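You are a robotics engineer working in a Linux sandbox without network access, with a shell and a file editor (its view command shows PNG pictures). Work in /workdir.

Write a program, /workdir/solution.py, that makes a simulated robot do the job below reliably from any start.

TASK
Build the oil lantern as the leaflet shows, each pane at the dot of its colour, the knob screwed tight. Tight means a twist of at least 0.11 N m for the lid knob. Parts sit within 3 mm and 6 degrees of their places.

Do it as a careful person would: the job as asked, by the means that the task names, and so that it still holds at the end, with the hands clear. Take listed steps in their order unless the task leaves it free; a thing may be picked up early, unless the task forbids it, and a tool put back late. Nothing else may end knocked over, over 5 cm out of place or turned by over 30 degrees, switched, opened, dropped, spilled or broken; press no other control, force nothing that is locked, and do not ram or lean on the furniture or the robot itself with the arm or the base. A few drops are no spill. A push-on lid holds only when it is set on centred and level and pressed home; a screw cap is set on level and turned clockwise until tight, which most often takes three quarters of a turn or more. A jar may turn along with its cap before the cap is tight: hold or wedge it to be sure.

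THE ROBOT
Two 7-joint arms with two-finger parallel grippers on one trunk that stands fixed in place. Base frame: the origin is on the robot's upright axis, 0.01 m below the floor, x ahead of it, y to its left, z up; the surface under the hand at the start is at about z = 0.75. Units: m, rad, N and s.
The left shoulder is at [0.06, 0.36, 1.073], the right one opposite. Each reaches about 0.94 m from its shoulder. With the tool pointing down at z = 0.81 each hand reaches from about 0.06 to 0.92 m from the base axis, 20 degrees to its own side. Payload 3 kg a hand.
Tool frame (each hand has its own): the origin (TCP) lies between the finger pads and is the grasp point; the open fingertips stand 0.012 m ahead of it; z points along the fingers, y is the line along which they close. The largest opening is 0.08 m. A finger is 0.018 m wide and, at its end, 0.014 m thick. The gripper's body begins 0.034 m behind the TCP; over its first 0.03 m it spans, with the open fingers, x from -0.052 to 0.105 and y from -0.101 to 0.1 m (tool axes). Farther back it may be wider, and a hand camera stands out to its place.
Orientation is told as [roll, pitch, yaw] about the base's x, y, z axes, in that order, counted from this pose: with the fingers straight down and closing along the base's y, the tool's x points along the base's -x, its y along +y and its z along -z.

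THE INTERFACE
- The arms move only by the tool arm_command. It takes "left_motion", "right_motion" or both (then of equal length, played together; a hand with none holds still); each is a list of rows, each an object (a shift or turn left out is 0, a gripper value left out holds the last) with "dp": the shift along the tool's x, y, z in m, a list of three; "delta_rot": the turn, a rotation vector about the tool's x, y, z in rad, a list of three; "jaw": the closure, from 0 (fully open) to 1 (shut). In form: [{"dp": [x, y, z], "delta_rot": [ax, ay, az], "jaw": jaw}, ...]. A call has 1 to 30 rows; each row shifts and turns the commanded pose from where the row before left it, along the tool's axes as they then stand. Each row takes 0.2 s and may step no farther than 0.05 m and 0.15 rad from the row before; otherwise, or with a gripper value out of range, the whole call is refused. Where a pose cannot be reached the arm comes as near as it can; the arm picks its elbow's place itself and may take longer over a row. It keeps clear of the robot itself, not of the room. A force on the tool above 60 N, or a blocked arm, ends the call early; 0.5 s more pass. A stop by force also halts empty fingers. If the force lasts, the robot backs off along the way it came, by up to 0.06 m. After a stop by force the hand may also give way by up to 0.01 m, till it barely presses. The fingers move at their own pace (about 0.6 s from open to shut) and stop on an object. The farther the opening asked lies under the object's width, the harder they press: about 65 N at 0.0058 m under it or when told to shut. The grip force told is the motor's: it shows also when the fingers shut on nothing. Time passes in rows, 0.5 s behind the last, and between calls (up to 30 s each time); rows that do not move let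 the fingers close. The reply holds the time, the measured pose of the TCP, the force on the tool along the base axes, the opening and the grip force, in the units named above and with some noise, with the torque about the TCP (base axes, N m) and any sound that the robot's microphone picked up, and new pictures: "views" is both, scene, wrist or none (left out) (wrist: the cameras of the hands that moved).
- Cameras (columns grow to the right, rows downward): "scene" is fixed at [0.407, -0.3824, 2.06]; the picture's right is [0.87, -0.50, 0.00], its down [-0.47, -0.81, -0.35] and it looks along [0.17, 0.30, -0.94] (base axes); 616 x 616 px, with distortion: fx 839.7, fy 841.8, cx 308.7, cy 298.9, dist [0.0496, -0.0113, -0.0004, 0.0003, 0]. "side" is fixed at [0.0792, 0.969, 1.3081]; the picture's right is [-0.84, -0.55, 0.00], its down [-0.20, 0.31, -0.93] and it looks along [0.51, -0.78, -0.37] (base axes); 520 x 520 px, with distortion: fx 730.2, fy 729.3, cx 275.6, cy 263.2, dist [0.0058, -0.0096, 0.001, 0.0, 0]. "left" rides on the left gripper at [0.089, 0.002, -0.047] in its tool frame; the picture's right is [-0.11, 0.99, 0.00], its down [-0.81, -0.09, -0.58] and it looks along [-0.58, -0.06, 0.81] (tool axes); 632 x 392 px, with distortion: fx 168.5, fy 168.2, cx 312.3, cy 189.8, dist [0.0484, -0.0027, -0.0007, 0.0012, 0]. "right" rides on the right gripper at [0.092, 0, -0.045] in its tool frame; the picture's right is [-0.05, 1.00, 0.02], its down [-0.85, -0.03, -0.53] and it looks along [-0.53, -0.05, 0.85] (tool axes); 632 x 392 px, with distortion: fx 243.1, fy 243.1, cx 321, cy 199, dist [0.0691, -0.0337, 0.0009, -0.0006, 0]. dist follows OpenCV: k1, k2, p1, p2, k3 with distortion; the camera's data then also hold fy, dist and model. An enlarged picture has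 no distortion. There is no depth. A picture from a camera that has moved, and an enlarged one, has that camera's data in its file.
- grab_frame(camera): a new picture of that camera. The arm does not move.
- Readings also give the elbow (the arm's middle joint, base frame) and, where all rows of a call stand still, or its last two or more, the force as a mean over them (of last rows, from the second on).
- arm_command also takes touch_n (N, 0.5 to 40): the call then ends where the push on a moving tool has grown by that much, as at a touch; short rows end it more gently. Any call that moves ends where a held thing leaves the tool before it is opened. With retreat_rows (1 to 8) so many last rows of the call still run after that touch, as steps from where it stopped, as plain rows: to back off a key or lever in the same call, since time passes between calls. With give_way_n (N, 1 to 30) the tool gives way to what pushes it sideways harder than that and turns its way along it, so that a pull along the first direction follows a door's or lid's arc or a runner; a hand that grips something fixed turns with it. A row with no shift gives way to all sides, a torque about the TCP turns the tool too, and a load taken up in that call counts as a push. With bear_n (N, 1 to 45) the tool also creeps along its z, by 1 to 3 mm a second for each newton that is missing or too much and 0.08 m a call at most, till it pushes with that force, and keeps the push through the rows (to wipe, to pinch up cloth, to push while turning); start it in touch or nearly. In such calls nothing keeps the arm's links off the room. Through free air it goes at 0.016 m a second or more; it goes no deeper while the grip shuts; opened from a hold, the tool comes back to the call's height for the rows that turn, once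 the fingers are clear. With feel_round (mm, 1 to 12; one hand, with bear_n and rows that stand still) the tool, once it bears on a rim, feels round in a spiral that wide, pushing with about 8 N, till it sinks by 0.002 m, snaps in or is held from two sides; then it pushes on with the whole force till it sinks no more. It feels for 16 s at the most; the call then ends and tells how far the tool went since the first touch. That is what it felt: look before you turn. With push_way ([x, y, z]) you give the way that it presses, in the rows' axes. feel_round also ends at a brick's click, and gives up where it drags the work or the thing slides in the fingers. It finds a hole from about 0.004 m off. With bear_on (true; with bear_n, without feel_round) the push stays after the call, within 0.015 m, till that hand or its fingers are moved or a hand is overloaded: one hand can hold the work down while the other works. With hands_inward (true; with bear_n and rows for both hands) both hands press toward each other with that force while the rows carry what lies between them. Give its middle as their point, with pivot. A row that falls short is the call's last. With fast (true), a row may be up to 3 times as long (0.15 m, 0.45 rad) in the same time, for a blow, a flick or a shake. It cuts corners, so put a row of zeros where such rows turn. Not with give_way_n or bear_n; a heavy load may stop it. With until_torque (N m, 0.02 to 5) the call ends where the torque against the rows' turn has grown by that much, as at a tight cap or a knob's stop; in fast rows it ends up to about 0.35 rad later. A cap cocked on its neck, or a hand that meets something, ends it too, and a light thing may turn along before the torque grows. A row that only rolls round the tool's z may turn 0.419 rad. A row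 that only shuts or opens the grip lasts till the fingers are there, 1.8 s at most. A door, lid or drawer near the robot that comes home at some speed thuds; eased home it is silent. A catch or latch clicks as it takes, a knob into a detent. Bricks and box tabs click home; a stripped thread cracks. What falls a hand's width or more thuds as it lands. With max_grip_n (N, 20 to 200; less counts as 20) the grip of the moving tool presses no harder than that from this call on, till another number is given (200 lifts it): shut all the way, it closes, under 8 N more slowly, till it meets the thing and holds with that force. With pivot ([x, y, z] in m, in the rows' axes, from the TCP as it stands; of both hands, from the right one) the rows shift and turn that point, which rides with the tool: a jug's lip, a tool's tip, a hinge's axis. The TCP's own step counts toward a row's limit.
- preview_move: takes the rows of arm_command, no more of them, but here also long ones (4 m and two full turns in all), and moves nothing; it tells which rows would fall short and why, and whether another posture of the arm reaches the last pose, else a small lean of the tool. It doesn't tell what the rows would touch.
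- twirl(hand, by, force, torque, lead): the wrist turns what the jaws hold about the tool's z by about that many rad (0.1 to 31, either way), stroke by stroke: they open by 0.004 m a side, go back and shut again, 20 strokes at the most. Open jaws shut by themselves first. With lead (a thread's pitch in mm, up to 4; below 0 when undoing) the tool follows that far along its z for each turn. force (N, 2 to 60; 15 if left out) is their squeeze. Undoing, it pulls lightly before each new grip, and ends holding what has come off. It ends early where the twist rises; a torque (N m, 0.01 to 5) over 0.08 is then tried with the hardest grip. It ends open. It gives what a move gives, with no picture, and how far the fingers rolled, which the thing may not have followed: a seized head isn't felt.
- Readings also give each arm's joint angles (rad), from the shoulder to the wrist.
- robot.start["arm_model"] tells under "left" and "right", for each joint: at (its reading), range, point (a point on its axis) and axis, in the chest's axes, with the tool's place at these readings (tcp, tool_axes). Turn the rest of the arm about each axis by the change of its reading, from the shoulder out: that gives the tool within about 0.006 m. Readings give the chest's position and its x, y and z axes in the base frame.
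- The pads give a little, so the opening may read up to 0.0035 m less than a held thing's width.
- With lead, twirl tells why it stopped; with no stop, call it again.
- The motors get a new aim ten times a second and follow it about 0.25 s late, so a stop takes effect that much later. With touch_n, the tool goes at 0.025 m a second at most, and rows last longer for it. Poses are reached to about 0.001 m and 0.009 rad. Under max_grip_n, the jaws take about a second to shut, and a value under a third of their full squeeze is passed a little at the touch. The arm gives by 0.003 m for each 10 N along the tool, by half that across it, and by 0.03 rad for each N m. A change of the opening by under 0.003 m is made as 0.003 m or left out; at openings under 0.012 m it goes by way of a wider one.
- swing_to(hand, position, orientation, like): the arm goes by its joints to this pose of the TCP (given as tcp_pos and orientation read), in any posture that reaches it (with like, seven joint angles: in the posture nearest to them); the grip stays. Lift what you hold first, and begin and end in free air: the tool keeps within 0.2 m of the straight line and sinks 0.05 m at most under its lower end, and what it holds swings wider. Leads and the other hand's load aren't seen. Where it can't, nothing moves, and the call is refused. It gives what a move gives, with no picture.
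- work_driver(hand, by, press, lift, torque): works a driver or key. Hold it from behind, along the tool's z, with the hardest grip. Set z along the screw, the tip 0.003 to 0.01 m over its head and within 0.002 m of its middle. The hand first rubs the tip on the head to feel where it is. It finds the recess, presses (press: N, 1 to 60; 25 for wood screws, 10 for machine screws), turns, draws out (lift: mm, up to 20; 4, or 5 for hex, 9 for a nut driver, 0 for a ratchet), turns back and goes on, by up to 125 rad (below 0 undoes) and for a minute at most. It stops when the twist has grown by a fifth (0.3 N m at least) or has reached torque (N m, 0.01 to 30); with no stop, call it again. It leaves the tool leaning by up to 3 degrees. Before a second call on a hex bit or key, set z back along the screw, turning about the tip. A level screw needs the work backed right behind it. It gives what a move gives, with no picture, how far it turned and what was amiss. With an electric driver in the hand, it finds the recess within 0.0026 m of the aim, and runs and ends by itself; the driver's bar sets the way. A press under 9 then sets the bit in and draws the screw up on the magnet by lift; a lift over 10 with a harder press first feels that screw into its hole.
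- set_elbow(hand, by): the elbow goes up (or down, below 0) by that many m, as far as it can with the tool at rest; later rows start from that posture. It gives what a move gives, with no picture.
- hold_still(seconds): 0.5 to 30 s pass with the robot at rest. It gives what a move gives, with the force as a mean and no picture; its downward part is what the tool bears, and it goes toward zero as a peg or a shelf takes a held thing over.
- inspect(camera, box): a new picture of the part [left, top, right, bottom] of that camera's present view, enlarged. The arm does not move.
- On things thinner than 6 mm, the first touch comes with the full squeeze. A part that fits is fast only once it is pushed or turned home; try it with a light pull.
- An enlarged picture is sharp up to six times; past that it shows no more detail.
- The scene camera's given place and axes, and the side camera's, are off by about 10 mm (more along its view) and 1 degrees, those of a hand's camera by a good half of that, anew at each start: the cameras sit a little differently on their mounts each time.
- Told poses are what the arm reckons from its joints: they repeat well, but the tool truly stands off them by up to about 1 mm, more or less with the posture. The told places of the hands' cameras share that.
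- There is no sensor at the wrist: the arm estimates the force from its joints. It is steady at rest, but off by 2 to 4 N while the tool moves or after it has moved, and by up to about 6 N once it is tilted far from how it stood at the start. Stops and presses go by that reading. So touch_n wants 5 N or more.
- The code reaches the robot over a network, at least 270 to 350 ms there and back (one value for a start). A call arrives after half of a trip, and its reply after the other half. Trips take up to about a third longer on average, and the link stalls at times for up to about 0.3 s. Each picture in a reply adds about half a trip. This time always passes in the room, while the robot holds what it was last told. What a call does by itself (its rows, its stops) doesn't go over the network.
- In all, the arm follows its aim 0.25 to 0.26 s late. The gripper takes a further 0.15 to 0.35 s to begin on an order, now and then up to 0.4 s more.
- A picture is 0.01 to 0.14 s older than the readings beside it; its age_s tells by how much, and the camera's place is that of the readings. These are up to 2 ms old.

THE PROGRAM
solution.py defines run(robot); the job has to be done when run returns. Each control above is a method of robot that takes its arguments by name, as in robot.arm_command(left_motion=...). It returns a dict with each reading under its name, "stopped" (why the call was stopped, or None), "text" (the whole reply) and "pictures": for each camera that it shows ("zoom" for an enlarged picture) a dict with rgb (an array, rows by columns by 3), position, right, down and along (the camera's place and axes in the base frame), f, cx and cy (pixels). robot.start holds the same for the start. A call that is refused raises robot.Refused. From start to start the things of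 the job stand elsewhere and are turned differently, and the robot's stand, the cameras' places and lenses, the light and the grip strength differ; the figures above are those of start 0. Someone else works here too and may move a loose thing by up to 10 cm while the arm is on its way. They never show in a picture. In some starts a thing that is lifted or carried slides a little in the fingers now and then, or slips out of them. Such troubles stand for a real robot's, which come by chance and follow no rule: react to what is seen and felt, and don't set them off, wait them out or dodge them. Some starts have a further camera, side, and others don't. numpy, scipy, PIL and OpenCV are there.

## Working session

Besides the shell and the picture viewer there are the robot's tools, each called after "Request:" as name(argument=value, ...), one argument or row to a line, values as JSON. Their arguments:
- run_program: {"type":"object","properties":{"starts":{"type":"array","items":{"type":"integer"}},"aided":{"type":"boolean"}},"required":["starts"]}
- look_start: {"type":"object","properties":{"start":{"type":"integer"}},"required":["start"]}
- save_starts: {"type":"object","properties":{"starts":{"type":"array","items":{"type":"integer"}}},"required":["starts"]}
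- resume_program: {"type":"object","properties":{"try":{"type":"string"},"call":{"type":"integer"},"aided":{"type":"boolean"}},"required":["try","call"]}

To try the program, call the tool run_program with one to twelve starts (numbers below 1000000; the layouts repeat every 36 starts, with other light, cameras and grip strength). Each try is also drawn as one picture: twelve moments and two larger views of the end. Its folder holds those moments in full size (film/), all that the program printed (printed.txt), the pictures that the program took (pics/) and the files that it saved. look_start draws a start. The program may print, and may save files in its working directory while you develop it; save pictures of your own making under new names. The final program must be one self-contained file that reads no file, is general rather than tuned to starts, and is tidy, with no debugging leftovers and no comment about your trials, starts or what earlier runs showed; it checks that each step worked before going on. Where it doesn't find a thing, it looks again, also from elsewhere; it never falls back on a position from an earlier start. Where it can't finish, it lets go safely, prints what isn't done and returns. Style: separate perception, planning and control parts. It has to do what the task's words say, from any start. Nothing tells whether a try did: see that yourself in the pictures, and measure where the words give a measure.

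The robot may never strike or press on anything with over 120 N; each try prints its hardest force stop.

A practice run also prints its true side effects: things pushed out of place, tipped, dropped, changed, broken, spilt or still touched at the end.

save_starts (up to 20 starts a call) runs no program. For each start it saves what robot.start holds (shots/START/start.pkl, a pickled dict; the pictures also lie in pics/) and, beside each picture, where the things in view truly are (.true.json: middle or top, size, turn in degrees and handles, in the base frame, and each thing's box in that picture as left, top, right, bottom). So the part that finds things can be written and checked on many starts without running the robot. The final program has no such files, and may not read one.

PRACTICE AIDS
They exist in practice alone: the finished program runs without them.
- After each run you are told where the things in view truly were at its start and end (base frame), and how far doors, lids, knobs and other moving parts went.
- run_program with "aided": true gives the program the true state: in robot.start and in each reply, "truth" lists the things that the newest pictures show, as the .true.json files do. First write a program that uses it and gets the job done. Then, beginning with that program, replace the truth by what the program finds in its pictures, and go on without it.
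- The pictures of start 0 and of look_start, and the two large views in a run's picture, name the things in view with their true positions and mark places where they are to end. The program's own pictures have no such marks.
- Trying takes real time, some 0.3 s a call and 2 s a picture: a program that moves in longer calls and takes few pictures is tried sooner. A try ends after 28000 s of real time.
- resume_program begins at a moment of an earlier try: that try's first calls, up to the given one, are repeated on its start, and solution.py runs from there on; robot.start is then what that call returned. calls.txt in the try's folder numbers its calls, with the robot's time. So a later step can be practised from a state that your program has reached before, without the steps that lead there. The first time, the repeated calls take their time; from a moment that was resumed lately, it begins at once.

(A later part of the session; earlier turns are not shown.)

```bash
cd /workdir && cat src/20_view.py src/22_fit.py src/24_camera.py src/26_world.py
```

```text
# ---------------------------------------------------------------------------
# Perception
# ---------------------------------------------------------------------------

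def camera_pose(picture):
    axes = np.column_stack([picture["right"], picture["down"], picture["along"]])
    return Pose(picture["position"], rot(rotvec(axes)))


class View:
    """A picture, with the best known pose of its camera, its white and the fingers in it."""

    def __init__(self, picture, pose, white=(1, 1, 1), fingers=()):
        self.picture, self.pose, self.white, self.fingers = picture, pose, white, fingers
        self.rgb = np.asarray(picture["rgb"])
        self.size = np.array(self.rgb.shape[1::-1])
        self.focal = np.array([picture["f"], picture.get("fy", picture["f"])])
        self.middle = np.array([picture["cx"], picture["cy"]])
        self.dist = np.array(picture.get("dist", np.zeros(5)), float)
        self.kept = {}

    def project(self, points):
        local = self.pose.local(points)
        flat = local[..., :2] / np.maximum(local[..., 2:], 1e-3)
        if self.dist.any():
            k1, k2, p1, p2, k3 = self.dist
            x, y = flat[..., 0], flat[..., 1]
            r2 = np.minimum(x * x + y * y, 2.5)
            gain = 1 + r2 * (k1 + r2 * (k2 + r2 * k3))
            flat = np.stack([x * gain + 2 * p1 * x * y + p2 * (r2 + 2 * x * x),
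                             y * gain + p1 * (r2 + 2 * y * y) + 2 * p2 * x * y], -1)
        return flat * self.focal + self.middle

    def rays(self, pixels):
        flat = (np.array(pixels, float).reshape(-1, 1, 2) - self.middle) / self.focal
        flat = cv2.undistortPoints(flat, np.eye(3), self.dist)[:, 0]
        return unit(at_height(flat, 1.0) @ self.pose.R.T)

    def on_level(self, pixels, z):
        rays = self.rays(pixels)
        return self.pose.p + rays * (z - self.pose.p[2]) / rays[:, 2:]

    def shows(self, points, margin=3):
        pixels = self.project(points)
        return np.all((pixels > margin) & (pixels < self.size - 1 - margin), axis=-1)

    def pixel_size(self, point):
        """How much of the world one pixel spans at this point."""
        return max(self.pose.local(point)[2], 0.03) / self.focal[0]

    def sample(self, image, points):
        pixels = self.project(points).astype(np.float32)
        grid = pixels.reshape(-1, pixels.shape[-2], 2)
        values = cv2.remap(image, grid, None, cv2.INTER_LINEAR, borderMode=cv2.BORDER_REPLICATE)
        return values.reshape(pixels.shape[:-1] + image.shape[2:])

    def colours(self, points):
        return self.sample(self.rgb, points) / self.white

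    def tones(self, blur):
        """The picture's logarithm, smoothed: edges count alike in light and shade."""
        key = ("tones", round(max(blur, 0.7), 1))
        if key not in self.kept:
            tones = np.log(self.rgb.astype(np.float32) + 40)
            self.kept[key] = cv2.GaussianBlur(tones, (0, 0), key[1])


def seen_edges(view, part, others=()):
    points, tangents = part.edges(view.pose.p, (*view.fingers, *others))
    shown = view.shows(points, 5)
    return points[shown], tangents[shown]


def edge_offsets(view, points, tangents, reach):
    """The way across each model edge, and how far that way the picture has one (else nan)."""
    across = unit(np.cross(tangents, points - view.pose.p))
    pixel = view.pixel_size(points.mean(0))
    reach = max(reach, 3 * pixel)
    step = max(pixel / 2, reach / 40)
    spots = np.arange(-reach, reach + step / 2, step)
    lines = points[:, None] + across[:, None] * spots[:, None]
    tones = view.tones(1.6 * step / pixel)
    profiles = np.mean([view.sample(tones, lines + tangents[:, None] * step * k)
                        for k in (-4, -2, 0, 2, 4)], axis=0)
    slopes = norm(profiles[:, 2:] - profiles[:, :-2])
    before, here, after = slopes[:, :-2], slopes[:, 1:-1], slopes[:, 2:]
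    peaks = (here >= before) & (here > after) & (here > 0.025)
    merit = peaks * np.sqrt(here) * np.exp(-(spots[2:-2] / reach) ** 2)
    best = np.arange(len(points)), merit.argmax(1)
    bend = np.minimum(before[best] - 2 * here[best] + after[best], -1e-9)
    offsets = spots[2:-2][best[1]] + step * (before[best] - after[best]) / (2 * bend)
    return across, np.where(peaks.any(1), offsets, np.nan)


def freedom(shift, turn=(0, 0, 0), axes=np.eye(3)):
    """How far a pose may be off: mm along, and degrees about, each of the axes."""
    return np.kron(np.eye(2), axes) * np.r_[np.multiply(shift, MM), np.multiply(turn, DEG)]


def fit(views, part, free, others=(), pivot=None, reach=2 * MM):
    """The pose near the part's in which its edges best meet those of the pictures."""
    pivot = part.middle if pivot is None else pivot
    state, pose = np.zeros(6), part.pose
    for span in np.geomspace(reach, 0.5 * MM, 5):
        slopes, offsets, floors = [np.zeros((0, 6))], [[]], [[]]
        for view in views:
            points, tangents = seen_edges(view, part.at(pose), others)
            if len(points):
                across, offset = edge_offsets(view, points, tangents, span)
                found = np.isfinite(offset)
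                levers = np.cross(points - pivot - (free @ state)[:3], across)
                slopes.append(np.hstack([across, levers])[found] @ free)
                offsets.append(offset[found])
                floors.append(np.full(found.sum(), 0.15 * MM + view.pixel_size(pivot) / 2))
        slopes, offsets, floors = map(np.concatenate, (slopes, offsets, floors))
        change = np.zeros(6)
        for spread in np.geomspace(span / 2, span / 6, 6):
            misses = (offsets - slopes @ change) / np.maximum(spread, floors)
            weighted = slopes.T / (4 * floors * (1 + misses ** 2)) ** 2
            change = np.linalg.solve(weighted @ slopes + np.eye(6), weighted @ offsets - state)
        state += change
        twist = free @ state
        pose = part.pose.turned(twist[3:], pivot).shifted(twist[:3])
    return pose


def grain(tones, softness):
    """Per pixel, the way in which the picture's edges run, as a vector of the doubled angle."""
    gx, gy = (cv2.Sobel(tones, cv2.CV_32F, *way, scale=1 / 8) for way in ((1, 0), (0, 1)))
    xx, yy, xy = (cv2.transform(g, np.ones((1, 3))) for g in (gx * gx, gy * gy, gx * gy))
    return np.dstack([yy - xx, -2 * xy]) / (xx + yy + softness ** 2)[..., None]


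def doubled(ways):
    return heading(2 * bearing(ways))[..., :2]


def support(view, part, others=()):
    """The share of the part's edges that the picture shows, in their places and directions."""
    points, tangents = seen_edges(view, part, others)
    if len(points) < 12:
        return 0.0
    slack = 0.3 * MM + 0.6 * view.pixel_size(part.middle)
    across, offsets = edge_offsets(view, points, tangents, 1.5 * slack)
    offsets = np.nan_to_num(offsets, nan=5 * slack)
    points = points + across * offsets[:, None]
    if "grain" not in view.kept:
        view.kept["grain"] = grain(view.tones(1.2), 0.006)
    ways = doubled(view.project(points + tangents * MM) - view.project(points))
    agreement = (view.sample(view.kept["grain"], points) * ways).sum(1)
    count = max(len(points), 0.2 * len(part.edges(view.pose.p)[0]))
    return np.sum(np.maximum(agreement, 0) ** 2 * np.exp(-(offsets / slack) ** 4)) / count


def spot(view, part, yaws, half, cell, count=1, others=()):
    """The likeliest poses, as (score, pose), of a part shifted level by up to half and turned."""
    eye, middle = view.pose.p, part.middle
    spacing = 2 * cell * (eye[2] - middle[2]) / np.max(half)
    half = np.ceil(np.ones(2) * half / cell).astype(int)
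    poses = [part.pose.turned(UP * yaw, middle) for yaw in yaws]
    figures = []
    for pose in poses:
        # Each edge is carried along its line of sight onto the nearest of a few level planes.
        points, tangents = part.at(pose).edges(eye, others)
        if not len(points):
            return []
        planes = np.round((points[:, 2] - middle[2]) / spacing)
        drop = (middle[2] + planes * spacing - eye[2])[:, None]
        here, ahead = (eye + (p - eye) * drop / (p - eye)[:, 2:]
                       for p in (points, points + tangents * MM))
        weights = np.minimum(norm(ahead - here) / MM, 1)
        figures.append((planes, np.round((here - middle)[:, :2] / cell).astype(int),
                        doubled(ahead - here) * (weights / weights.sum())[:, None]))
    rim = max(np.abs(cells).max() for _, cells, _ in figures)
    x, y = np.meshgrid(*[np.arange(-2 * n, 2 * n + 1) * cell / 2 for n in half + rim])
    tones = view.tones(0.25 * cell / view.pixel_size(middle))
    maps, found = {}, []
    for plane in np.unique(np.concatenate([planes for planes, _, _ in figures])):
        grid = middle + np.dstack([x, y, np.full(x.shape, plane * spacing)])
        ways = grain(view.sample(tones, grid), 0.025) * view.shows(grid)[..., None]
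        ways = cv2.GaussianBlur(ways, (0, 0), 1.0)[::2, ::2]
        maps[plane] = ways - cv2.blur(ways, (15, 15))
    for pose, (planes, cells, ways) in zip(poses, figures):
        scores = 0
        for plane in np.unique(planes):
            kernel, chosen = np.zeros((2 * rim + 1, 2 * rim + 1, 2), np.float32), planes == plane
            np.add.at(kernel, (cells[chosen, 1] + rim, cells[chosen, 0] + rim), ways[chosen])
            scores = scores + cv2.matchTemplate(maps[plane], kernel, cv2.TM_CCORR)
        for _ in range(count):
            _, score, _, place = cv2.minMaxLoc(scores)
            found.append((score, pose.shifted(np.r_[(place - half) * cell, 0])))
            cv2.circle(scores, place, 6, -1, -1)
    return distinct(found, 6 * cell)[:count]


def best(finds):
    return max(finds, key=lambda find: find[0])


def distinct(finds, apart):
    """Finds as (score, pose, ...), best first, without those that lie near a better one."""
    kept = []
    for find in sorted(finds, key=lambda find: -find[0]):
        if all(norm(level(find[1].p - other[1].p)) > apart for other in kept):
            kept.append(find)
    return kept


def yaws_of(shape, cell):
    """Turns that cover all of a shape's looks, about two cells apart at its rim."""
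    if not shape.turns:
        return [0.0]
    period = 2 * np.pi / shape.turns
    count = int(period * shape.radius * MM / cell / 2) + 1
    return wrap(np.arange(count) * period / count, period)


def chroma(colours):
    """Hue and saturation as a vector."""
    red, green, blue = np.moveaxis(colours, -1, 0)
    opposed = np.stack([red - (green + blue) / 2, (green - blue) * np.sin(SIXTH)], -1)
    return opposed / (colours.max(-1, keepdims=True) + 10)


def name_colours(colours):
    """Gives each of six colours one of the six names; also tells how well they fit."""
    misses = wrap(bearing(chroma(colours))[:, None] - np.array(list(HUES.values())) * DEG)
    rows, columns = linear_sum_assignment(misses ** 2)
    strength = np.minimum(norm(chroma(colours)) / 0.2, 1)
    return [list(HUES)[k] for k in columns], np.mean(strength * np.cos(misses[rows, columns]))



class Camera:
    """One of the robot's cameras; fix tells how it truly sits against its told pose."""

    def __init__(self, robot, name, arm=None):
        self.robot, self.name, self.arm = robot, name, arm
        self.first = robot.start["pictures"][name]
        self.mount, self.shots = self.carrier.inverse() @ camera_pose(self.first), 1
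        self.fix, self.white = Pose(), np.ones(3)

    @property
    def carrier(self):
        return self.arm.pose if self.arm else Pose()

    @property
    def outlook(self):
        """The present view, for its geometry alone."""
        return View(self.first, self.carrier @ self.mount @ self.fix)

    def view(self, picture):
        told, fingers = camera_pose(picture), []
        if self.arm:
            self.shots += 1
            self.mount = self.mount.toward(self.carrier.inverse() @ told, 1 / self.shots)
            self.arm.pose = told @ self.mount.inverse()
            pad = Pose(EY * self.arm.width / 2)
            fingers = [Part("finger", FINGER, self.arm.pose @ Pose(R=rot(UP * turn)) @ pad)
                       for turn in (0, np.pi)]
        return View(picture, told @ self.fix, self.white, fingers)

    def frame(self):
        return self.view(self.robot.grab_frame(camera=self.name)["pictures"][self.name])

    def zoom(self, part, margin):
        """An enlarged picture of the part and what lies within the margin round it."""
        outlook = self.outlook
        pixels, rim = outlook.project(part.cloud), margin / outlook.pixel_size(part.middle)
        low = np.clip(pixels.min(0) - rim, 0, outlook.size - 30)
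        high = np.clip(pixels.max(0) + rim, low + 30, outlook.size)
        lack = np.maximum(outlook.size / 6 - (high - low), 0) / 2
        box = np.r_[np.maximum(low - lack, 0), np.minimum(high + lack, outlook.size)]
        reply = self.robot.inspect(camera=self.name, box=box.astype(int).tolist())
        return self.view(reply["pictures"]["zoom"])


class Gauge:
    """Works out the base's size and pose, and how the cameras sit, from sights of the base."""

    BASE_SPREAD = np.array([50 * MM, 50 * MM, 8 * MM, 5 * DEG, 0.06 * MM])
    CAMERA_SPREAD = np.repeat([8 * MM, DEG, 0.6 * MM], 3)

    def __init__(self, base):
        self.guess, self.sights, self.cameras = base.at(base.pose), [], []

    def add(self, camera, view, seen):
        """Takes in the base as it appears in one more view; gives the best estimate so far."""
        self.sights.append((camera, camera_pose(view.picture), view.pose.local(seen.point(DOTS))))
        if camera not in self.cameras:
            self.cameras.append(camera)
        grey = np.median(view.colours(seen.point(at_height(ring(24, 40), BASE_TOP))), axis=0)
        camera.white = view.white * grey / grey.mean()
        state = np.zeros(5 + 9 * len(self.cameras))
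        state = least_squares(self.misses, state, method="lm").x
        base, fixes = self.unpack(least_squares(self.misses, state, loss="soft_l1", f_scale=2).x)
        for camera, (_, fix) in fixes.items():
            camera.fix = fix
        return base

    def unpack(self, state):
        """The base, and for each camera the shift of what carries it and its fix."""
        change = state[:5] * self.BASE_SPREAD
        base = self.guess.at(self.guess.pose.turned(UP * change[3]).shifted(change[:3]))
        base.scale += change[4]
        changes = state[5:].reshape(-1, 9) * self.CAMERA_SPREAD
        return base, {camera: (Pose(change[6:]), Pose(change[:3], rot(change[3:6])))
                      for camera, change in zip(self.cameras, changes)}

    def misses(self, state):
        base, fixes = self.unpack(state)
        misses = [state]
        for camera, told, dots in self.sights:
            shift, fix = fixes[camera]
            expected = unit((shift @ told @ fix).local(base.point(DOTS))) * norm(dots)[:, None]
            misses.append((expected - dots).ravel() / (0.15 * MM))
        return np.concatenate(misses)


def find_leaflet(view, table):
    """The leaflet's pose, by the bare paper between its columns of drawings and by its edges."""
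    up, along = np.meshgrid((38, 135, 220), np.linspace(-198, 198, 9))
    spots = CARD(np.dstack([up, along, 0 * up]).reshape(-1, 3)) * MM
    paper = np.repeat(np.arange(9) % 2 == 0, 3)
    x, y = np.meshgrid(np.arange(0.6, 1.15, 0.01), np.arange(-0.5, 0.5, 0.01))
    feet = np.dstack([x, y, np.full(x.shape, table)]).reshape(-1, 1, 3)
    pale = view.tones(5 * MM / view.pixel_size(feet.mean((0, 1)))).min(2)
    finds = []
    for yaw in np.arange(-45, 46, 3) * DEG:
        points = feet + spots @ rot(UP * yaw).T
        values, shown = view.sample(pale, points), view.shows(points)
        steps = (values[:, 3:] - values[:, :-3]) * np.where(paper[3:], 1, -1)
        scores = (np.tanh(steps / 0.3) * shown[:, 3:] * shown[:, :-3]).mean(1)
        finds.append((scores.max(), Pose.upright(feet[scores.argmax(), 0], yaw)))
    leaflet = Part("leaflet", LEAFLET, best(finds)[1])
    return spot(view, leaflet, np.arange(-5, 6) * DEG, 18 * MM, 3 * MM)[0][1]


def recognise(view, part, others, half, turn=0.0):
    """The best fit, as (support, pose), of a part that may be shifted by half and turned by turn."""
    cell = max(view.pixel_size(part.middle), part.radius / 35, half / 25)
    yaws = [yaw for yaw in yaws_of(part.shape, cell) if abs(yaw) <= turn]
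    finds = spot(view, part, yaws, half, cell, 2, (*view.fingers, *others))
    lean = 1.0 if part.seat else 0.1
    free = freedom((2, 2, 0.7), (lean, lean, 4 if part.shape.turns else 0))
    poses = [fit([view], part.at(pose), free, others, reach=max(1.2 * cell, 1.5 * MM))
             for pose in [part.pose] + [pose for _, pose in finds]]
    return best([(support(view, part.at(pose), others), pose) for pose in poses])


def recognise_held(view, part, tool, others):
    """The best fit, as (support, pose), of a part that may have slid or swung between the pads."""
    def fitted(start, free, handicap):
        pose = fit([view], part.at(start), free, others, tool.p)
        return support(view, part.at(pose), others) - handicap, pose

    firm = fitted(part.pose, freedom((0.7, 0.5, 0.7), (0.7, 0.7, 1.5), tool.R), 0)
    loose = freedom((3, 0.5, 3), (0.7, 4, 1.5), tool.R)
    finds = [firm, fitted(part.pose, loose, 0.05)]
    if best(finds)[0] < 0.55:
        for slide, swing in itertools.product(range(-4, 17, 4), range(-12, 13, 3)):
            start = part.pose.shifted(-UP * slide * MM).turned(tool.R[:, 1] * swing * DEG, tool.p)
            finds.append(fitted(start, loose, 0.08))
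    return best(finds)


def tint(view, part, others=()):
    """The colour of what can be seen of a part."""
    points = part.middle + (part.cloud - part.middle) * np.array([0.4, 0.7, 0.9])[:, None, None]
    points = points.reshape(-1, 3)
    for other in (*view.fingers, *others):
        seen = ~other.hides(points, view.pose.p)
        points = points[seen] if seen.any() else points
    return np.median(view.colours(points), axis=0)


class World:
    """What is known of the room: the table's height, the kit's parts and their seats."""

    def __init__(self):
        self.table = 0.74
        self.base, self.crown = Part("base", BASE), Part("crown", CROWN)
        self.dish, self.cup, self.candle = Part("dish", DISH), Part("cup", CUP), Part("candle", CANDLE)
        self.bowl, self.lid, self.knob = Part("bowl", BOWL), Part("lid", LID), Part("knob", KNOB)
        self.post_rack, self.pane_rack = Part("post rack", POST_RACK), Part("pane rack", PANE_RACK)
        self.leaflet = Part("leaflet", LEAFLET)
        self.slots = {rack: [Seat(rack, place, STOCKS[rack.shape].depth)
                             for place in STOCKS[rack.shape].places]
                      for rack in (self.post_rack, self.pane_rack)}
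        self.posts = [Part("post", POST, seat=slot) for slot in self.slots[self.post_rack]]
        self.panes = [Part("pane", PANE, seat=slot) for slot in self.slots[self.pane_rack]]
        self.missing = [self.base, self.crown, self.post_rack, self.pane_rack, self.lid, self.cup,
                        self.bowl, self.dish, self.candle, self.knob]
        self.kit = self.missing + self.posts + self.panes
        self.dots, self.clutter = [], np.zeros((0, 3))
        self.resize(1.04 * MM)

    def resize(self, scale):
        for part in self.kit:
            part.scale = scale
            if part.root in self.missing:
                part.pose = part.seat.pose if part.seat else Pose()

    def others(self, *parts):
        """All that has been found, but for these parts."""
        return [part for part in (*self.kit, self.leaflet)
                if part.pose and part.root not in self.missing and part not in parts]

    def behind_leaflet(self, points):
        """Whether these places lie under the leaflet, or behind the wall that it stands at."""
        back, aside, _ = np.moveaxis(self.leaflet.pose.local(points), -1, 0)
        return back > np.where(abs(aside) < LEAFLET.high[1] * MM, 0, LEAFLET.high[0] * MM)

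    def load(self, holder):
        return [part for part in self.kit if part.seat and part.seat.holder is holder]

    def free(self, seats):
        return [seat for seat in seats if all(part.seat is not seat for part in self.kit)]

    def move(self, part, pose):
        """Notes a part's new pose; what it carries goes along."""
        for other in self.load(part):
            self.move(other, pose @ part.pose.inverse() @ other.pose)
        part.pose = Pose(pose.p, rot(rotvec(pose.R)))

    @contextmanager
    def supposing(self, moves):
        """For a while, has the parts at the seats given with them."""
        before = {part: part.pose for part, _ in moves}
        for part, seat in moves:
            part.pose = seat.pose
        try:
            yield
        finally:
            for part, pose in before.items():
                part.pose = pose

    def looks(self, part):
        """The model to look for, a rack with what it holds, and the parts that may hide it."""
        model = part.at(part.pose)
        if part not in self.slots:
            return model, self.others(part)
        empty = self.free(self.slots[part])
        filled = [outline for outline, slot in zip(STOCKS[part.shape].outlines, self.slots[part])
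                  if slot not in empty]
        model.shape = Shape(part.shape.solids + filled, part.shape.marks, turns=2)
        return model, self.others(part, *self.load(part))
```

```bash
cd /workdir && cat src/30_plan.py src/40_arm.py
```

```text
# ---------------------------------------------------------------------------
# Planning
# ---------------------------------------------------------------------------

SAFE_HEIGHT = 130 * MM
# The hand without its fingers, as the low and high corners of boxes in the tool frame (mm).
HAND_BOXES = [[(-24, -105, -108), (24, 105, -31)], [(-56, -24, -84), (-20, 24, -39)],
              [(20, -23, -92), (114, 23, -36)], [(-88, -88, -150), (88, 88, -106)]]
# A finger's half width, thickness and stretch along the tool (mm), from its tip back.
FINGER_STEPS = [(9, 14, -7, 12), (10, 19, -15, -7), (10, 26, -33, -15)]

Plan = namedtuple("Plan", "cost hand part pinch grip seat")


def shoulder(hand):
    return np.array([0.06, 0.36 * HANDS[hand], 1.073])


def tool_pose(p, yaw=0.0, pitch=0.0):
    return Pose(p, rot(UP * yaw) @ rot(EY * pitch) @ DOWN)


def parking(hand):
    return tool_pose((0.29, 0.53 * HANDS[hand], 1.05), 0.5 * HANDS[hand])


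def tool_yaw(pose):
    turn = pose.R @ DOWN
    return np.arctan2(turn[1, 0] - turn[0, 1], turn[0, 0] + turn[1, 1])


def tool_tilt(pose):
    return np.pi - pose.lean


def roll(hand, pose):
    """About how far the last joint stands from the middle of its range."""
    return wrap(tool_yaw(pose) - bearing(pose.p - shoulder(hand)) + HANDS[hand] * np.pi / 4)


def wrist(hand, pose):
    return pose(0.088 * unit(level(pose.local(shoulder(hand)))) - 0.207 * UP)


def stretch(hand, pose):
    return norm(wrist(hand, pose) - shoulder(hand))


def posture_cost(hand, pose):
    """How awkward a pose and the way up from it are for the arm; infinite if out of reach."""
    reach, turn = max(stretch(hand, pose), stretch(hand, pose.shifted(0.1 * UP))), roll(hand, pose)
    if not 0.25 < reach < 0.714 or abs(turn) > 2.65 or pose.p[1] * HANDS[hand] < -0.3:
        return np.inf
    return (max(reach - 0.69, 0) / 0.02) ** 2 + (turn / 2.5) ** 4 + (tool_tilt(pose) / 0.4) ** 2


def lookout(camera, point, distance, turn=0.0, pitch=0.0):
    """The tool pose from which a hand's camera has the point straight ahead."""
    tool = tool_pose((0, 0, 0), bearing(point - shoulder(camera.name)) + turn, pitch)
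    return tool.shifted(point - (tool @ camera.mount)(UP * distance))


def symmetries(shape):
    count = shape.turns or 24
    return [Pose(R=rot(UP * 2 * np.pi * k / count)) for k in range(count)]


def opening(part, pinch):
    return pinch.width * part.scale + pinch.play * MM


def grips(part):
    """Ways to hold a part, as (cost, pinch, tool pose in the part's frame), the plainest first."""
    ways = []
    for pinch in PINCHES[part.shape]:
        for yaw, pitch in itertools.product(pinch.yaws, np.arange(-7, 8) * 7.5 * DEG):
            # The middle of the pads' ends lies on the part's axis, their lowest corner at the tips.
            corner = (4 * np.cos(pitch) + 9 * abs(np.sin(pitch))) * MM
            touch = np.array([0, pinch.aside, pinch.tips]) * part.scale + UP * corner
            ways.append((pinch.cost + 2 * abs(pitch), pinch,
                         tool_pose(touch, yaw, pitch) @ Pose(-8 * MM * UP)))
    return sorted(ways, key=lambda way: way[0])


class Bulk:
    """The space that a hand takes up, with its jaws at an opening and with what it carries."""

    def __init__(self, hand, width, load=()):
        boxes = [np.multiply(box, MM) for box in HAND_BOXES]
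        for (half, thick, back, front), side in itertools.product(FINGER_STEPS, (-1, 1)):
            box = np.array([(-half, 0, back), (half, thick, front)]) * MM + EY * width / 2
            boxes.append(np.sort(box * (1, side, 1), axis=0))
        if len(load):
            boxes.append([load.min(0), load.max(0)])
        self.hand, self.boxes = hand, np.array(boxes)
        self.corners = np.vstack([list(itertools.product(*box.T)) for box in self.boxes])

    def balls(self, pose):
        """The middles of balls that cover the wrist and the end of the forearm, and their radius."""
        middle = wrist(self.hand, pose)
        back = unit(shoulder(self.hand) - middle)
        across = 0.05 * unit(np.cross(back, pose.R[:, 2]))
        return middle + np.array([across, -across, 0.11 * back]), 0.062

    def lowest(self, pose):
        middles, radius = self.balls(pose)
        return min(pose(self.corners)[:, 2].min(), middles[:, 2].min() - radius)

    def gaps(self, pose, points):
        """How far each of the points is from the hand."""
        local, (middles, radius) = pose.local(points)[:, None], self.balls(pose)
        outside = local - np.clip(local, self.boxes[:, 0], self.boxes[:, 1])
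        return np.minimum(norm(outside).min(1), norm(points[:, None] - middles).min(1) - radius)


class Room:
    """The things that a hand has to keep clear of: all in the world but the given parts."""

    FAR = 50 * MM

    def __init__(self, world, *without):
        parts = world.others(*without)
        self.table, self.clutter = world.table, world.clutter
        self.clouds = [part.cloud for part in parts]
        self.middles = np.array([part.middle for part in parts]).reshape(-1, 3)
        self.extents = np.array([part.extent for part in parts])
        self.margins = np.array([12 * MM * (part is world.leaflet) for part in parts])

    def gaps(self, bulk, pose, below=FAR):
        """The room left to each thing, but for what lies more than so far below the hand."""
        gaps, lowest = bulk.gaps(pose, self.middles) - self.extents, bulk.lowest(pose)
        for k in np.flatnonzero(gaps < self.FAR):
            cloud = self.clouds[k]
            gaps[k] = bulk.gaps(pose, cloud[cloud[:, 2] > lowest - below]).min(initial=1.0)
        return np.append(gaps - self.margins, np.sign(lowest - self.table))

    def cost(self, bulk, pose):
        gaps = self.gaps(bulk, pose, below=0)
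        if gaps.min() <= 0:
            return np.inf
        gaps = gaps[gaps < self.FAR]
        clutter = bulk.gaps(pose, self.clutter).min(initial=1.0)
        return (np.sum(np.exp(-gaps / (4 * MM)) + 0.3 * np.exp(-gaps / (15 * MM)))
                + 3 * np.exp(-max(clutter, 0) / (10 * MM)))

    def easiest(self, bulk, poses, limit=np.inf):
        """The cost and index of the best of these tool poses, if that is under the limit."""
        postures = [posture_cost(bulk.hand, pose) for pose in poses]
        choice = (np.inf, 0)
        for k in np.argsort(postures):
            if postures[k] < min(choice[0], limit):
                choice = min(choice, (postures[k] + self.cost(bulk, poses[k]), k))
        return choice

    def hover(self, bulk, pose):
        """The pose, raised till the hand is well over everything."""
        pose = pose.shifted(UP * max(self.table + SAFE_HEIGHT - bulk.lowest(pose), 0))
        while self.gaps(bulk, pose).min() < 25 * MM:
            pose = pose.shifted(10 * MM * UP)
        return pose

    def route(self, bulk, start, goal):
        """Poses that lead up from the start, across in free air, and down to the goal."""
        hand = bulk.hand
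        turn = sum(sign * (roll(hand, pose) + bearing(pose.p - shoulder(hand)))
                   for sign, pose in ((1, goal), (-1, start)))
        unturned = goal.turned(-UP * turn)
        length = norm(level(goal.p - start.p)) + 0.12 * (abs(turn) + start.angle_to(unturned))
        shares = np.linspace(0, 1, int(length / (35 * MM)) + 2)
        across = [start.toward(unturned, share).turned(UP * turn * share) for share in shares]
        height = max(start.p[2], goal.p[2])
        if length > 20 * MM:
            height = max(self.hover(bulk, Pose(level(pose.p) + UP * height, pose.R)).p[2]
                         for pose in across)
        return [Pose(level(pose.p) + UP * height, pose.R) for pose in across] + [goal]


class Planner:
    """Chooses which part goes where, by which hand and with which grip."""

    DETOUR = 4

    def __init__(self, world):
        self.world = world

    def direct(self, part, seat, limit=np.inf):
        """The best plan that takes the part to the seat in one go."""
        room, turns = Room(self.world, part), symmetries(part.shape)
        plan = Plan(limit, None, part, None, None, seat)
        for (cost, pinch, grip), hand in itertools.product(grips(part), HANDS):
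            bulk, held = Bulk(hand, opening(part, pinch)), [turn @ grip for turn in turns]
            picks, places = ([end @ pose for pose in held] for end in (part.pose, seat.pose))
            least = min(posture_cost(hand, pose) for pose in places)
            if cost + least < plan.cost:
                picking, k = room.easiest(bulk, picks, plan.cost - cost - least)
                if cost + picking < plan.cost:
                    cost += picking + room.easiest(bulk, places, plan.cost - cost - picking)[0]
                    if cost < plan.cost:
                        plan = Plan(cost, hand, part, pinch, held[k], seat)
        return plan

    def placing(self, bulk, part, grip, seat):
        """The cost and the turn with which a part in this grip goes best into the seat."""
        turns = symmetries(part.shape)
        cost, k = Room(self.world, part).easiest(bulk, [seat.pose @ turn @ grip for turn in turns])
        return cost, turns[k]

    def rests(self, part):
        """Free places where the part can be set down for a while."""
        world = self.world
        for rack, slots in world.slots.items():
            if STOCKS[rack.shape].shape is part.shape:
                return world.free(slots)
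        table = Part("table", None, Pose(UP * world.table))
        taken = np.vstack([other.cloud for other in world.others(part)] + [world.clutter])
        spots = [Pose((x, y, 0)) for x in np.arange(0.45, 0.66, 0.04)
                 for y in np.arange(-0.24, 0.25, 0.04)]
        finds = [(norm(level(taken) - spot.p).min() - part.radius, spot) for spot in spots]
        return [Seat(table, spot.p / MM, 0) for room, spot in distinct(finds, 0.12)[:4]
                if room > 15 * MM]

    def by_rest(self, part, seat, limit, meanwhile=()):
        """The best first leg to a rest, at the cost of both; meanwhile, other parts move to seats."""
        plan = Plan(limit, None, part, None, None, seat)
        for rest in self.rests(part):
            first = self.direct(part, rest, plan.cost - self.DETOUR)
            if first.hand:
                with self.world.supposing([*meanwhile, (part, rest)]):
                    second = self.direct(part, seat, plan.cost - self.DETOUR - first.cost)
                if second.hand:
                    plan = first._replace(cost=first.cost + second.cost + self.DETOUR)
        return plan

    def choose(self, wants):
        """The best next move toward one of the wants (part, seat), by way of a rest if need be."""
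        plan = Plan(np.inf, *[None] * 5)
        for way, (part, seat) in itertools.product((self.direct, self.by_rest), wants):
            plan = min(plan, way(part, seat, plan.cost), key=lambda plan: plan.cost)
        if not plan.hand:
            raise Trouble(f"no hand can bring the {wants[0][0].name} to its place")
        return plan

    def forethought(self, part, seat, meanwhile):
        """A plan that sets the part elsewhere now, if what is built meanwhile would hem it in."""
        with self.world.supposing(meanwhile):
            later = self.by_rest(part, seat, self.direct(part, seat).cost).cost
        return self.by_rest(part, seat, later - 1, meanwhile)


# ---------------------------------------------------------------------------
# Control
# ---------------------------------------------------------------------------

FULL_OPENING = 80 * MM
# Under a push the commanded pose lies deeper than the tool, and the tool creeps outward (m/N).
SINKING, CREEP = 0.55 * MM, 0.11 * MM


def rows_between(start, end, step, turn_step=0.14):
    turn = rotvec(start.R.T @ end.R)
    count = int(max(norm(end.p - start.p) / step, norm(turn) / turn_step)) + 1
    return [{"dp": ((end.p - start.p) @ start.toward(end, k / count).R / count).tolist(),
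             "delta_rot": (turn / count).tolist()} for k in range(count)]


class Arm:
    """One arm: its readings, its commanded pose (aim), and the part that it holds in its grip."""

    def __init__(self, robot, hand):
        self.robot, self.hand = robot, hand
        self.held = self.grip = self.pinch = None
        self.note(robot.start)
        self.aim = self.pose
        self.camera = Camera(robot, hand, self)

    def note(self, reply):
        position, angles, self.width, self.force, self.torque = (
            np.array(reply[f"{self.hand}_{name}"], float)
            for name in ("tcp_pos", "orientation", "width", "ft_force", "wrist_torque"))
        self.pose = Pose(position, Rotation.from_euler("xyz", angles).as_matrix() @ DOWN)
        if self.held:
            self.held.pose = self.pose @ self.grip.inverse()
            if self.width < max(self.pinch.width * self.held.scale - 6 * MM, 1 * MM):
                part, self.held = self.held, None
                raise Lost(part)

    def bulk(self, width=None):
        load = self.grip.local(self.held.at(Pose()).cloud) if self.held else ()
        return Bulk(self.hand, self.width if width is None else width, load)

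    def command(self, rows, **options):
        """Plays the rows; tells whether they were cut short."""
        for first in range(0, len(rows), 30):
            motion = {f"{self.hand}_motion": rows[first:first + 30]}
            reply = self.robot.arm_command(**motion, **options)
            try:
                self.note(reply)
            finally:
                if reply["stopped"]:
                    self.aim = self.pose
            if reply["stopped"]:
                return True
        return False

    def follow(self, poses, step=45 * MM, width=None, **options):
        """Goes through the poses, setting the jaws after the first; tells whether it was stopped."""
        legs = [rows_between(start, end, step) for start, end in zip([self.aim, *poses], poses)]
        if width is not None:
            legs[1][0]["jaw"] = 1 - min(width / FULL_OPENING, 1)
        self.aim = poses[-1]
        return self.command(sum(legs, []), **options)

    def move(self, *poses, **options):
        """Goes through the poses in free air."""
        if self.follow(poses, **options):
            raise Trouble(f"the {self.hand} hand met something on its way")
        off = norm(self.pose.p - self.aim.p) > 1.5 * MM or self.pose.angle_to(self.aim) > DEG
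        self.aim = self.aim.toward(self.pose, 1.0 if off else 0.2)

    def settle(self, pose, within):
        """Goes to a nearby pose, and closer if need be."""
        for _ in range(4):
            self.move(pose, step=20 * MM)
            if norm(level(self.pose.p - pose.p)) < within:
                return
            self.aim = self.aim.toward(self.pose, 0.5)
        if norm(self.pose.p - pose.p) > 2 * MM:
            raise Trouble(f"the {self.hand} hand falls short")

    def touch(self, pose, step=3 * MM):
        """Goes slowly toward the pose till it meets something; tells whether it did."""
        met = self.follow([pose], step, touch_n=6)
        if met:
            self.aim = Pose(level(pose.p) + UP * self.pose.p[2], pose.R)
        return met

    def feel(self, force, width):
        """Presses down and feels round for the way in."""
        self.command([{}, {}], bear_n=force, feel_round=width / MM,
                     push_way=(-UP @ self.aim.R).tolist())
        self.aim = self.pose

    @contextmanager
    def bearing_down(self, force):
        """For a while, presses the tool straight down where it stands."""
        place = self.pose.p
        shift = -CREEP * force * unit(level(place - shoulder(self.hand)))
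        for _ in range(2):
            self.command([{"dp": (shift @ self.aim.R / 4).tolist()}] * 4 + [{}], bear_n=force)
            self.aim, shift = self.aim.shifted(shift), level(place - self.pose.p)
        self.aim = self.aim.shifted(-UP * SINKING * force)
        try:
            yield
        finally:
            self.follow([Pose(level(place) + UP * self.pose.p[2], self.aim.R)], step=4 * MM)

    def wring(self, angle, **options):
        """Rolls the tool clockwise; tells the torque that is read against that."""
        count = int(abs(angle) / 0.4) + 1
        self.aim = self.aim @ Pose(R=rot(UP * angle))
        self.command([{"delta_rot": [0, 0, angle / count]}] * count, **options)
        return self.torque[2]

    def open(self, width):
        self.held = None
        self.command([{"jaw": 1 - min(width / FULL_OPENING, 1)}])

    def shut(self, part, pinch):
        """Grips the part, and makes sure that something of its width is between the pads."""
        self.command([{"jaw": 1}], max_grip_n=pinch.force)
        if not -3.5 * MM < self.width - pinch.width * part.scale < 1.5 * MM or self.width < MM:
            self.open(opening(part, pinch))
            raise Trouble(f"the grip missed the {part.name}")

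    def hold(self, part, pinch):
        self.shut(part, pinch)
        self.held, self.pinch, self.grip = part, pinch, part.pose.inverse() @ self.pose
```

```bash
cd /workdir && cat src/50_scout.py src/60_job.py
```

```text
# ---------------------------------------------------------------------------
# Job
# ---------------------------------------------------------------------------

SURE = 0.45
WORK_AREA = np.array([0.65, 0, 0]), np.array([0.36, 0.62])
# Sights of the base that tell how a hand's camera sits: distance, turn and pitch of the hand.
GAUGING = [(0.38, 0, 0), (0.27, 0.9, -0.3), (0.24, 1.4, 0.1), (0.24, 2.1, 0.5), (0.24, 2.9, 0.6),
           (0.29, 0, -0.4), (0.24, -2.9, 0.6), (0.24, -2.1, 0.5), (0.24, -1.4, 0.1), (0.27, -0.9, -0.3)]
SEARCHING = [(0.5, 0.38), (0.76, 0.38), (0.74, 0.1), (0.5, 0.1)]


class Body:
    """The robot as a whole: moves one hand at a time through the room."""

    def __init__(self, robot, world):
        self.world, self.scene = world, Camera(robot, "scene")
        self.arms = {hand: Arm(robot, hand) for hand in HANDS}

    def nearest(self, point):
        return min(self.arms.values(), key=lambda arm: norm(point - shoulder(arm.hand)))

    def carry(self, arm, goal, width=None):
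        route = Room(self.world, arm.held).route(arm.bulk(width), arm.aim, goal)
        arm.move(*route, width=width)

    def park(self, but=None):
        for arm in self.arms.values():
            if arm is not but and norm(arm.aim.p - parking(arm.hand).p) > 20 * MM:
                self.carry(arm, parking(arm.hand))

    def go(self, arm, goal, width=None):
        self.park(but=arm)
        self.carry(arm, goal, width)

    def look_from(self, arm, pose):
        """Takes the hand to a pose for a look, if that is in reach and in free air."""
        bulk = arm.bulk(FULL_OPENING)
        if (posture_cost(arm.hand, pose) == np.inf or Room(self.world).gaps(bulk, pose).min() < 40 * MM
                or bulk.lowest(pose) < self.world.table + SAFE_HEIGHT):
            return False
        self.go(arm, pose, FULL_OPENING)
        return True


class Scout:
    """Finds the parts and keeps track of them."""

    def __init__(self, body, world):
        self.body, self.world = body, world

    def get_bearings(self):
        self.body.park()
        self.find_base()
        self.survey()
        self.name_panes()

    def frames(self):
        """Whole pictures of the work area, first from the scene camera, then from the hands."""
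        self.body.park()
        yield self.body.scene, self.body.scene.frame(), WORK_AREA
        for arm, (x, y) in itertools.product(self.body.arms.values(), SEARCHING):
            middle = np.array([x, y * HANDS[arm.hand], 0])
            pose = lookout(arm.camera, middle + UP * self.world.table, 0.36, pitch=0.15)
            if self.body.look_from(arm, pose):
                yield arm.camera, arm.camera.frame(), (middle, 0.22)

    def sight_base(self, camera, guess, doubt):
        """A view of the base, its support there, and the base as it appears in it."""
        view = camera.zoom(guess, doubt + 5 * MM)
        sight = guess.middle - view.pose.p
        finds = [spot(view, guess.at(guess.pose.shifted(sight * share)), np.arange(-4, 5, 2) * DEG,
                      doubt, 2 * MM)[0] for share in np.linspace(-1, 1, 7) * doubt / 0.4]
        seen = guess.at(best(finds)[1])
        free = freedom((3, 3, norm(sight) * 30), (1, 1, 2), view.pose.R)
        for reach in (4 * MM, 1.5 * MM):
            seen.pose = fit([view], seen, free, reach=reach)
        return view, support(view, seen), seen

    def first_sight(self):
        world = self.world
        for camera, frame, (middle, half) in self.frames():
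            if not camera.arm:
                world.leaflet.pose = find_leaflet(frame, world.table)
            guesses = [Part("base", BASE, Pose(middle + UP * world.table), scale * MM)
                       for scale in (0.94, 0.98, 1.02, 1.06, 1.1)]
            _, pose, guess = best([(*spot(frame, guess, yaws_of(BASE, 3 * MM), half, 3 * MM)[0], guess)
                                   for guess in guesses])
            view, score, seen = self.sight_base(camera, guess.at(pose), 15 * MM)
            if score > SURE:
                return guess.at(pose), (camera, view, seen)
        raise Trouble("the base is not to be seen")

    def find_base(self):
        """Finds the base, its size and the colours of its dots, and gauges the cameras on it."""
        world, colours = self.world, []
        guess, sight = self.first_sight()
        gauge = Gauge(guess)
        world.missing.remove(world.base)

        def take_in(camera, view, seen):
            base = gauge.add(camera, view, seen)
            world.base.pose, world.table = base.pose, base.pose.p[2]
            world.resize(base.scale)
            spots = seen.point(DOTS[:, None] + at_height(ring(8, 3.5), 0))
            colours.append(np.median(view.sample(view.rgb, spots), axis=1) / camera.white)

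        take_in(*sight)
        for arm in self.body.arms.values():
            before = len(colours)
            for way in GAUGING:
                if self.body.look_from(arm, lookout(arm.camera, world.base.middle, *way)):
                    doubt = (40 if len(colours) < before + 2 else 12) * MM
                    view, score, seen = self.sight_base(arm.camera, world.base, doubt)
                    if score > SURE:
                        take_in(arm.camera, view, seen)
            if len(colours) < before + 4:
                raise Trouble(f"the {arm.hand} camera does not show the base well enough")
        world.dots = name_colours(np.median(colours, axis=0))[0]

    def survey(self):
        """Checks where the loose things are, and seeks those that are missing."""
        world = self.world
        for camera, frame, area in self.frames():
            if not camera.arm:
                world.leaflet.pose = find_leaflet(frame, world.table)
                for part in world.others(world.leaflet):
                    if not part.seat and not self.sees(camera, part, 8 * MM, keep=False):
                        world.missing.append(part)
            for part in [part for part in world.kit if part in world.missing]:
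                self.seek(camera, frame, area, part)
            if not world.missing:
                return
        raise Trouble(f"the {world.missing[0].name} is not to be seen")

    def seek(self, camera, frame, area, part):
        """Takes a closer look at the places in a whole picture that look most like the part."""
        world = self.world
        model, others = world.looks(part)
        model.pose = Pose.upright(area[0] + UP * world.table, part.pose.yaw)
        cell = np.clip(part.radius / 25, 1.6 * MM, 2.5 * MM)
        taken = level(np.vstack([other.cloud for other in others if other is not world.leaflet]))
        room = 0.8 * min(model.shape.high[:2]) * part.scale
        places = [pose for _, pose in spot(frame, model, yaws_of(model.shape, 1.5 * cell), area[1], cell, 20)
                  if norm(taken - level(pose.p)).min() > room and not world.behind_leaflet(pose.p)]
        finds = [(SURE, None)]
        for pose in places[:5]:
            view = camera.zoom(model.at(pose), 20 * MM)
            finds.append(recognise(view, model.at(pose), others, 6 * MM, 20 * DEG))
            if finds[-1][0] > 0.7:
                break
        pose = best(finds)[1]
        if pose:
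            world.move(part, pose)
            world.missing.remove(part)

    def sees(self, camera, part, half, turn=0.0, keep=True):
        """Whether the part is about where it is believed to be; keep notes where exactly."""
        model, others = self.world.looks(part)
        score, pose = recognise(camera.zoom(model, half + 4 * MM), model, others, half, turn)
        if score > SURE and keep:
            self.world.move(part, pose)
        return score > SURE

    def locate(self, camera, part, turn=0.0):
        """Measures where a part is, after the thing that it stands in."""
        root = part.root
        if not (self.sees(camera, root, 8 * MM, 15 * DEG) or self.sees(camera, root, 25 * MM, np.pi)):
            raise Lost(root)
        if part is not root and not self.sees(camera, part, 5 * MM, turn):
            raise Lost(part)

    def check_grip(self, arm):
        """Measures how the held part sits in the hand."""
        part = arm.held
        view = arm.camera.zoom(part, 12 * MM)
        part.pose = arm.pose @ arm.grip.inverse()
        score, pose = recognise_held(view, part, arm.pose, self.world.others(part))
        if score > SURE / 2:
            part.pose, arm.grip = pose, pose.inverse() @ arm.pose

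    def name_panes(self):
        """Tells the panes' colours, from above and from a few sides."""
        world, rack = self.world, self.world.pane_rack

        def tints(camera):
            view = camera.zoom(world.looks(rack)[0], 10 * MM)
            return [tint(view, pane, world.others(pane)) for pane in world.panes]

        colours = [tints(self.body.scene)]
        arm = self.body.nearest(rack.pose.p)
        for turn in (-0.7, 0, 0.7):
            if self.body.look_from(arm, lookout(arm.camera, rack.middle, 0.33, turn, -0.15)):
                if self.sees(arm.camera, rack, 40 * MM, 5 * DEG):
                    colours.append(tints(arm.camera))
        for pane, colour in zip(world.panes, name_colours(np.median(colours, axis=0))[0]):
            pane.name = f"{colour} pane"


def misplacement(part, seat):
    """How far (m) and by what angle a part is off its seat."""
    turns = [seat.pose @ turn for turn in symmetries(part.shape)]
    angle = part.pose.lean if len(turns) > 6 else min(map(part.pose.angle_to, turns))
    return norm(part.pose.p - seat.pose.p), angle


class Builder:
    """Takes the leaflet's steps in their order."""

    TRIES = 6
    STROKE, TWIST = 4.6, 0.16
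    PRESSES = [15] * 7 + [32, 32, 42, 42]

    def __init__(self, robot):
        self.world = World()
        self.body, self.planner = Body(robot, self.world), Planner(self.world)
        self.scout = Scout(self.body, self.world)
        self.steps, self.tight = [], False

    def read_steps(self):
        """For each step, its parts with the seats that each may take."""
        world, base = self.world, self.world.base
        sockets = [Seat(base, socket, TENON, bearing(socket)) for socket in SOCKETS]
        sockets.sort(key=lambda seat: -seat.pose.p[0])
        sides = {f"{colour} pane": Seat(base, (a + b) / 2, POST_HEIGHT + 12, bearing(b - a))
                 for colour, a, b in zip(world.dots, SOCKETS, np.roll(SOCKETS, -1, 0))}
        return [{world.dish: [Seat(base, UP * RECESS_FLOOR, BASE_TOP - RECESS_FLOOR)]},
                {world.cup: [Seat(world.dish, UP * 3, 12)]},
                {world.candle: [Seat(world.cup, UP * 2.8, 19.6)]},
                {post: sockets for post in world.posts},
                {pane: [sides[pane.name]] for pane in world.panes},
                {world.crown: [Seat(base, UP * (BASE_TOP + POST_HEIGHT), 12.4)]},
                {world.bowl: [Seat(world.crown, UP * -0.4, 10.5)]},
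                {world.lid: [Seat(world.bowl, UP * 15.8, 5.8)]},
                {world.knob: [Seat(world.lid, UP * 28, 4.6)]}]

    def wants(self):
        """The parts of the first step that is not done, each with a free seat."""
        for step in self.steps:
            wants = [(part, self.world.free(seats)[0]) for part, seats in step.items()
                     if part.seat not in seats]
            if wants:
                return wants
        return []

    def build(self):
        self.scout.get_bearings()
        self.steps = self.read_steps()
        self.persist(self.make_room)
        self.assemble()

    def assemble(self):
        while self.wants():
            self.persist(self.advance)
        self.persist(self.tighten)
        self.body.park()

    def persist(self, action):
        for tries_left in reversed(range(self.TRIES)):
            try:
                self.recover()
                return action()
            except Lost as lost:
                lost.part.seat = None
                self.world.missing.append(lost.part)
                if not tries_left:
                    raise
            except Trouble:
                if not tries_left:
                    raise

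    def recover(self):
        """Puts down what a hand still holds, and finds what is missing."""
        for arm in self.body.arms.values():
            if arm.held:
                bulk = Bulk(arm.hand, opening(arm.held, arm.pinch))
                self.put(arm, min(self.planner.rests(arm.held), key=lambda rest:
                                  self.planner.placing(bulk, arm.held, arm.grip, rest)[0]))
        if self.world.missing:
            self.scout.survey()

    def make_room(self):
        """Moves the parts away from the base that the growing lantern would hem in."""
        moves = [(part, seats[k % len(seats)]) for step in self.steps
                 for k, (part, seats) in enumerate(step.items())]
        for k, (part, seat) in enumerate(moves):
            if not part.seat:
                plan = self.planner.forethought(part, seat, moves[:k])
                if plan.hand:
                    self.bring([(part, plan.seat)])

    def advance(self):
        self.bring(self.wants())

    def bring(self, wants):
        """Brings one of the parts to its seat, or nearer to it."""
        for _ in range(4):
            plan = self.planner.choose(wants)
            arm = self.body.arms[plan.hand]
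            if self.approach(arm, plan):
                self.take(arm, plan)
                return self.put(arm, plan.seat)
            wants = [(part, seat) for part, seat in wants if part is plan.part]
        raise Trouble(f"the {plan.part.name} cannot be measured")

    def approach(self, arm, plan):
        """Looks at the part from above; tells whether it lies as the plan takes it to."""
        part, width, believed = plan.part, opening(plan.part, plan.pinch), plan.part.pose
        self.body.go(arm, Room(self.world).hover(arm.bulk(width), believed @ plan.grip), width)
        self.scout.locate(arm.camera, part, np.pi)
        if part.shape.turns not in (2, 3, 6):
            return norm(part.pose.p - believed.p) < 6 * MM
        return norm(part.pose.p - believed.p) < 6 * MM and part.pose.angle_to(believed) < 5 * DEG

    def take(self, arm, plan):
        part, width = plan.part, opening(plan.part, plan.pinch)
        clear = UP * ((part.shape.high[2] - plan.pinch.tips) * part.scale + 8 * MM)
        self.body.go(arm, (part.pose @ plan.grip).shifted(clear))
        if not self.scout.sees(arm.camera, part, 4 * MM, 5 * DEG):
            raise Trouble(f"the {part.name} has moved")
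        goal = part.pose @ plan.grip
        arm.settle(goal.shifted(clear - 4 * MM * UP), 0.8 * MM)
        if arm.touch(goal, 5 * MM) and arm.pose.p[2] > goal.p[2] + 1.5 * MM:
            raise Trouble(f"the fingers met something over the {part.name}")
        arm.hold(part, plan.pinch)
        depth, part.seat = part.seat.depth if part.seat else 0, None
        arm.move(arm.aim.shifted(UP * (depth + 6) * part.scale), step=8 * MM)

    def put(self, arm, seat):
        part, width = arm.held, opening(arm.held, arm.pinch)
        self.scout.check_grip(arm)
        cost, turn = self.planner.placing(Bulk(arm.hand, width), part, arm.grip, seat)

        def goal(height):
            return (seat.pose @ turn @ arm.grip).shifted(UP * height)

        mouth = seat.depth * part.scale
        self.body.go(arm, Room(self.world, part).hover(arm.bulk(), goal(mouth + 30 * MM)))
        if seat.holder.shape:
            self.scout.locate(arm.camera, seat.holder, np.pi)
        self.scout.check_grip(arm)
        for _ in range(4):
            self.body.go(arm, goal(mouth + 15 * MM))
            if seat.holder.shape:
                self.scout.sees(arm.camera, seat.holder, 3 * MM)
            self.scout.check_grip(arm)
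            arm.settle(goal(mouth + 2 * MM), 0.25 * MM)
            arm.touch(goal(-3 * MM))
            home = goal(min(mouth * 0.55, 4 * MM) or 4 * MM).p[2]
            if arm.pose.p[2] > home:
                arm.feel(10, 3 * MM)
            if arm.pose.p[2] < home:
                break
        else:
            raise Trouble(f"the {part.name} does not go in")
        arm.open(width)
        arm.move(arm.aim.shifted(UP * 35 * MM), step=12 * MM)
        part.pose = seat.pose @ turn
        part.seat = seat if seat.holder.shape else None
        if not self.scout.sees(arm.camera, part, 5 * MM, 15 * DEG):
            raise Lost(part)
        shift, angle = misplacement(part, seat)
        if shift > 2.5 * MM or angle > 5 * DEG:
            part.seat = None
            raise Trouble(f"the {part.name} does not sit right")

    def tighten(self):
        """Screws the knob down. Pressing on it keeps the lid from turning along."""
        knob, pinch = self.world.knob, PINCHES[KNOB][0]
        arm = self.body.nearest(knob.pose.p)
        width = opening(knob, pinch)

        def start():
            pose = tool_pose(knob.point(UP * (pinch.tips + 1)) + 12 * MM * UP)
            return pose.turned(UP * (self.STROKE / 2 - roll(arm.hand, pose)))

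        def twist(**options):
            return np.mean([arm.wring(0.06, **options) for _ in range(20)])

        self.body.go(arm, start().shifted(40 * MM * UP), width)
        self.scout.locate(arm.camera, self.world.lid, np.pi)
        arm.settle(start().shifted(20 * MM * UP), MM)
        arm.wring(self.STROKE / 2)
        idle = twist()
        self.body.go(arm, start().shifted(20 * MM * UP))
        for press in self.PRESSES:
            self.scout.sees(arm.camera, self.world.lid, 4 * MM, np.pi)
            self.scout.sees(arm.camera, knob, 2 * MM)
            arm.settle(start(), 0.6 * MM)
            arm.shut(knob, pinch)
            with arm.bearing_down(press):
                arm.wring(self.STROKE if press < 30 else self.STROKE / 2, bear_n=press)
                self.tight = press >= 30 and twist(bear_n=press) - idle > self.TWIST
            arm.open(width)
            if self.tight:
                return
            arm.wring(roll(arm.hand, arm.aim) - self.STROKE / 2)
        raise Trouble("the knob does not get tight")


def run(robot):
    Builder(robot).build()
```

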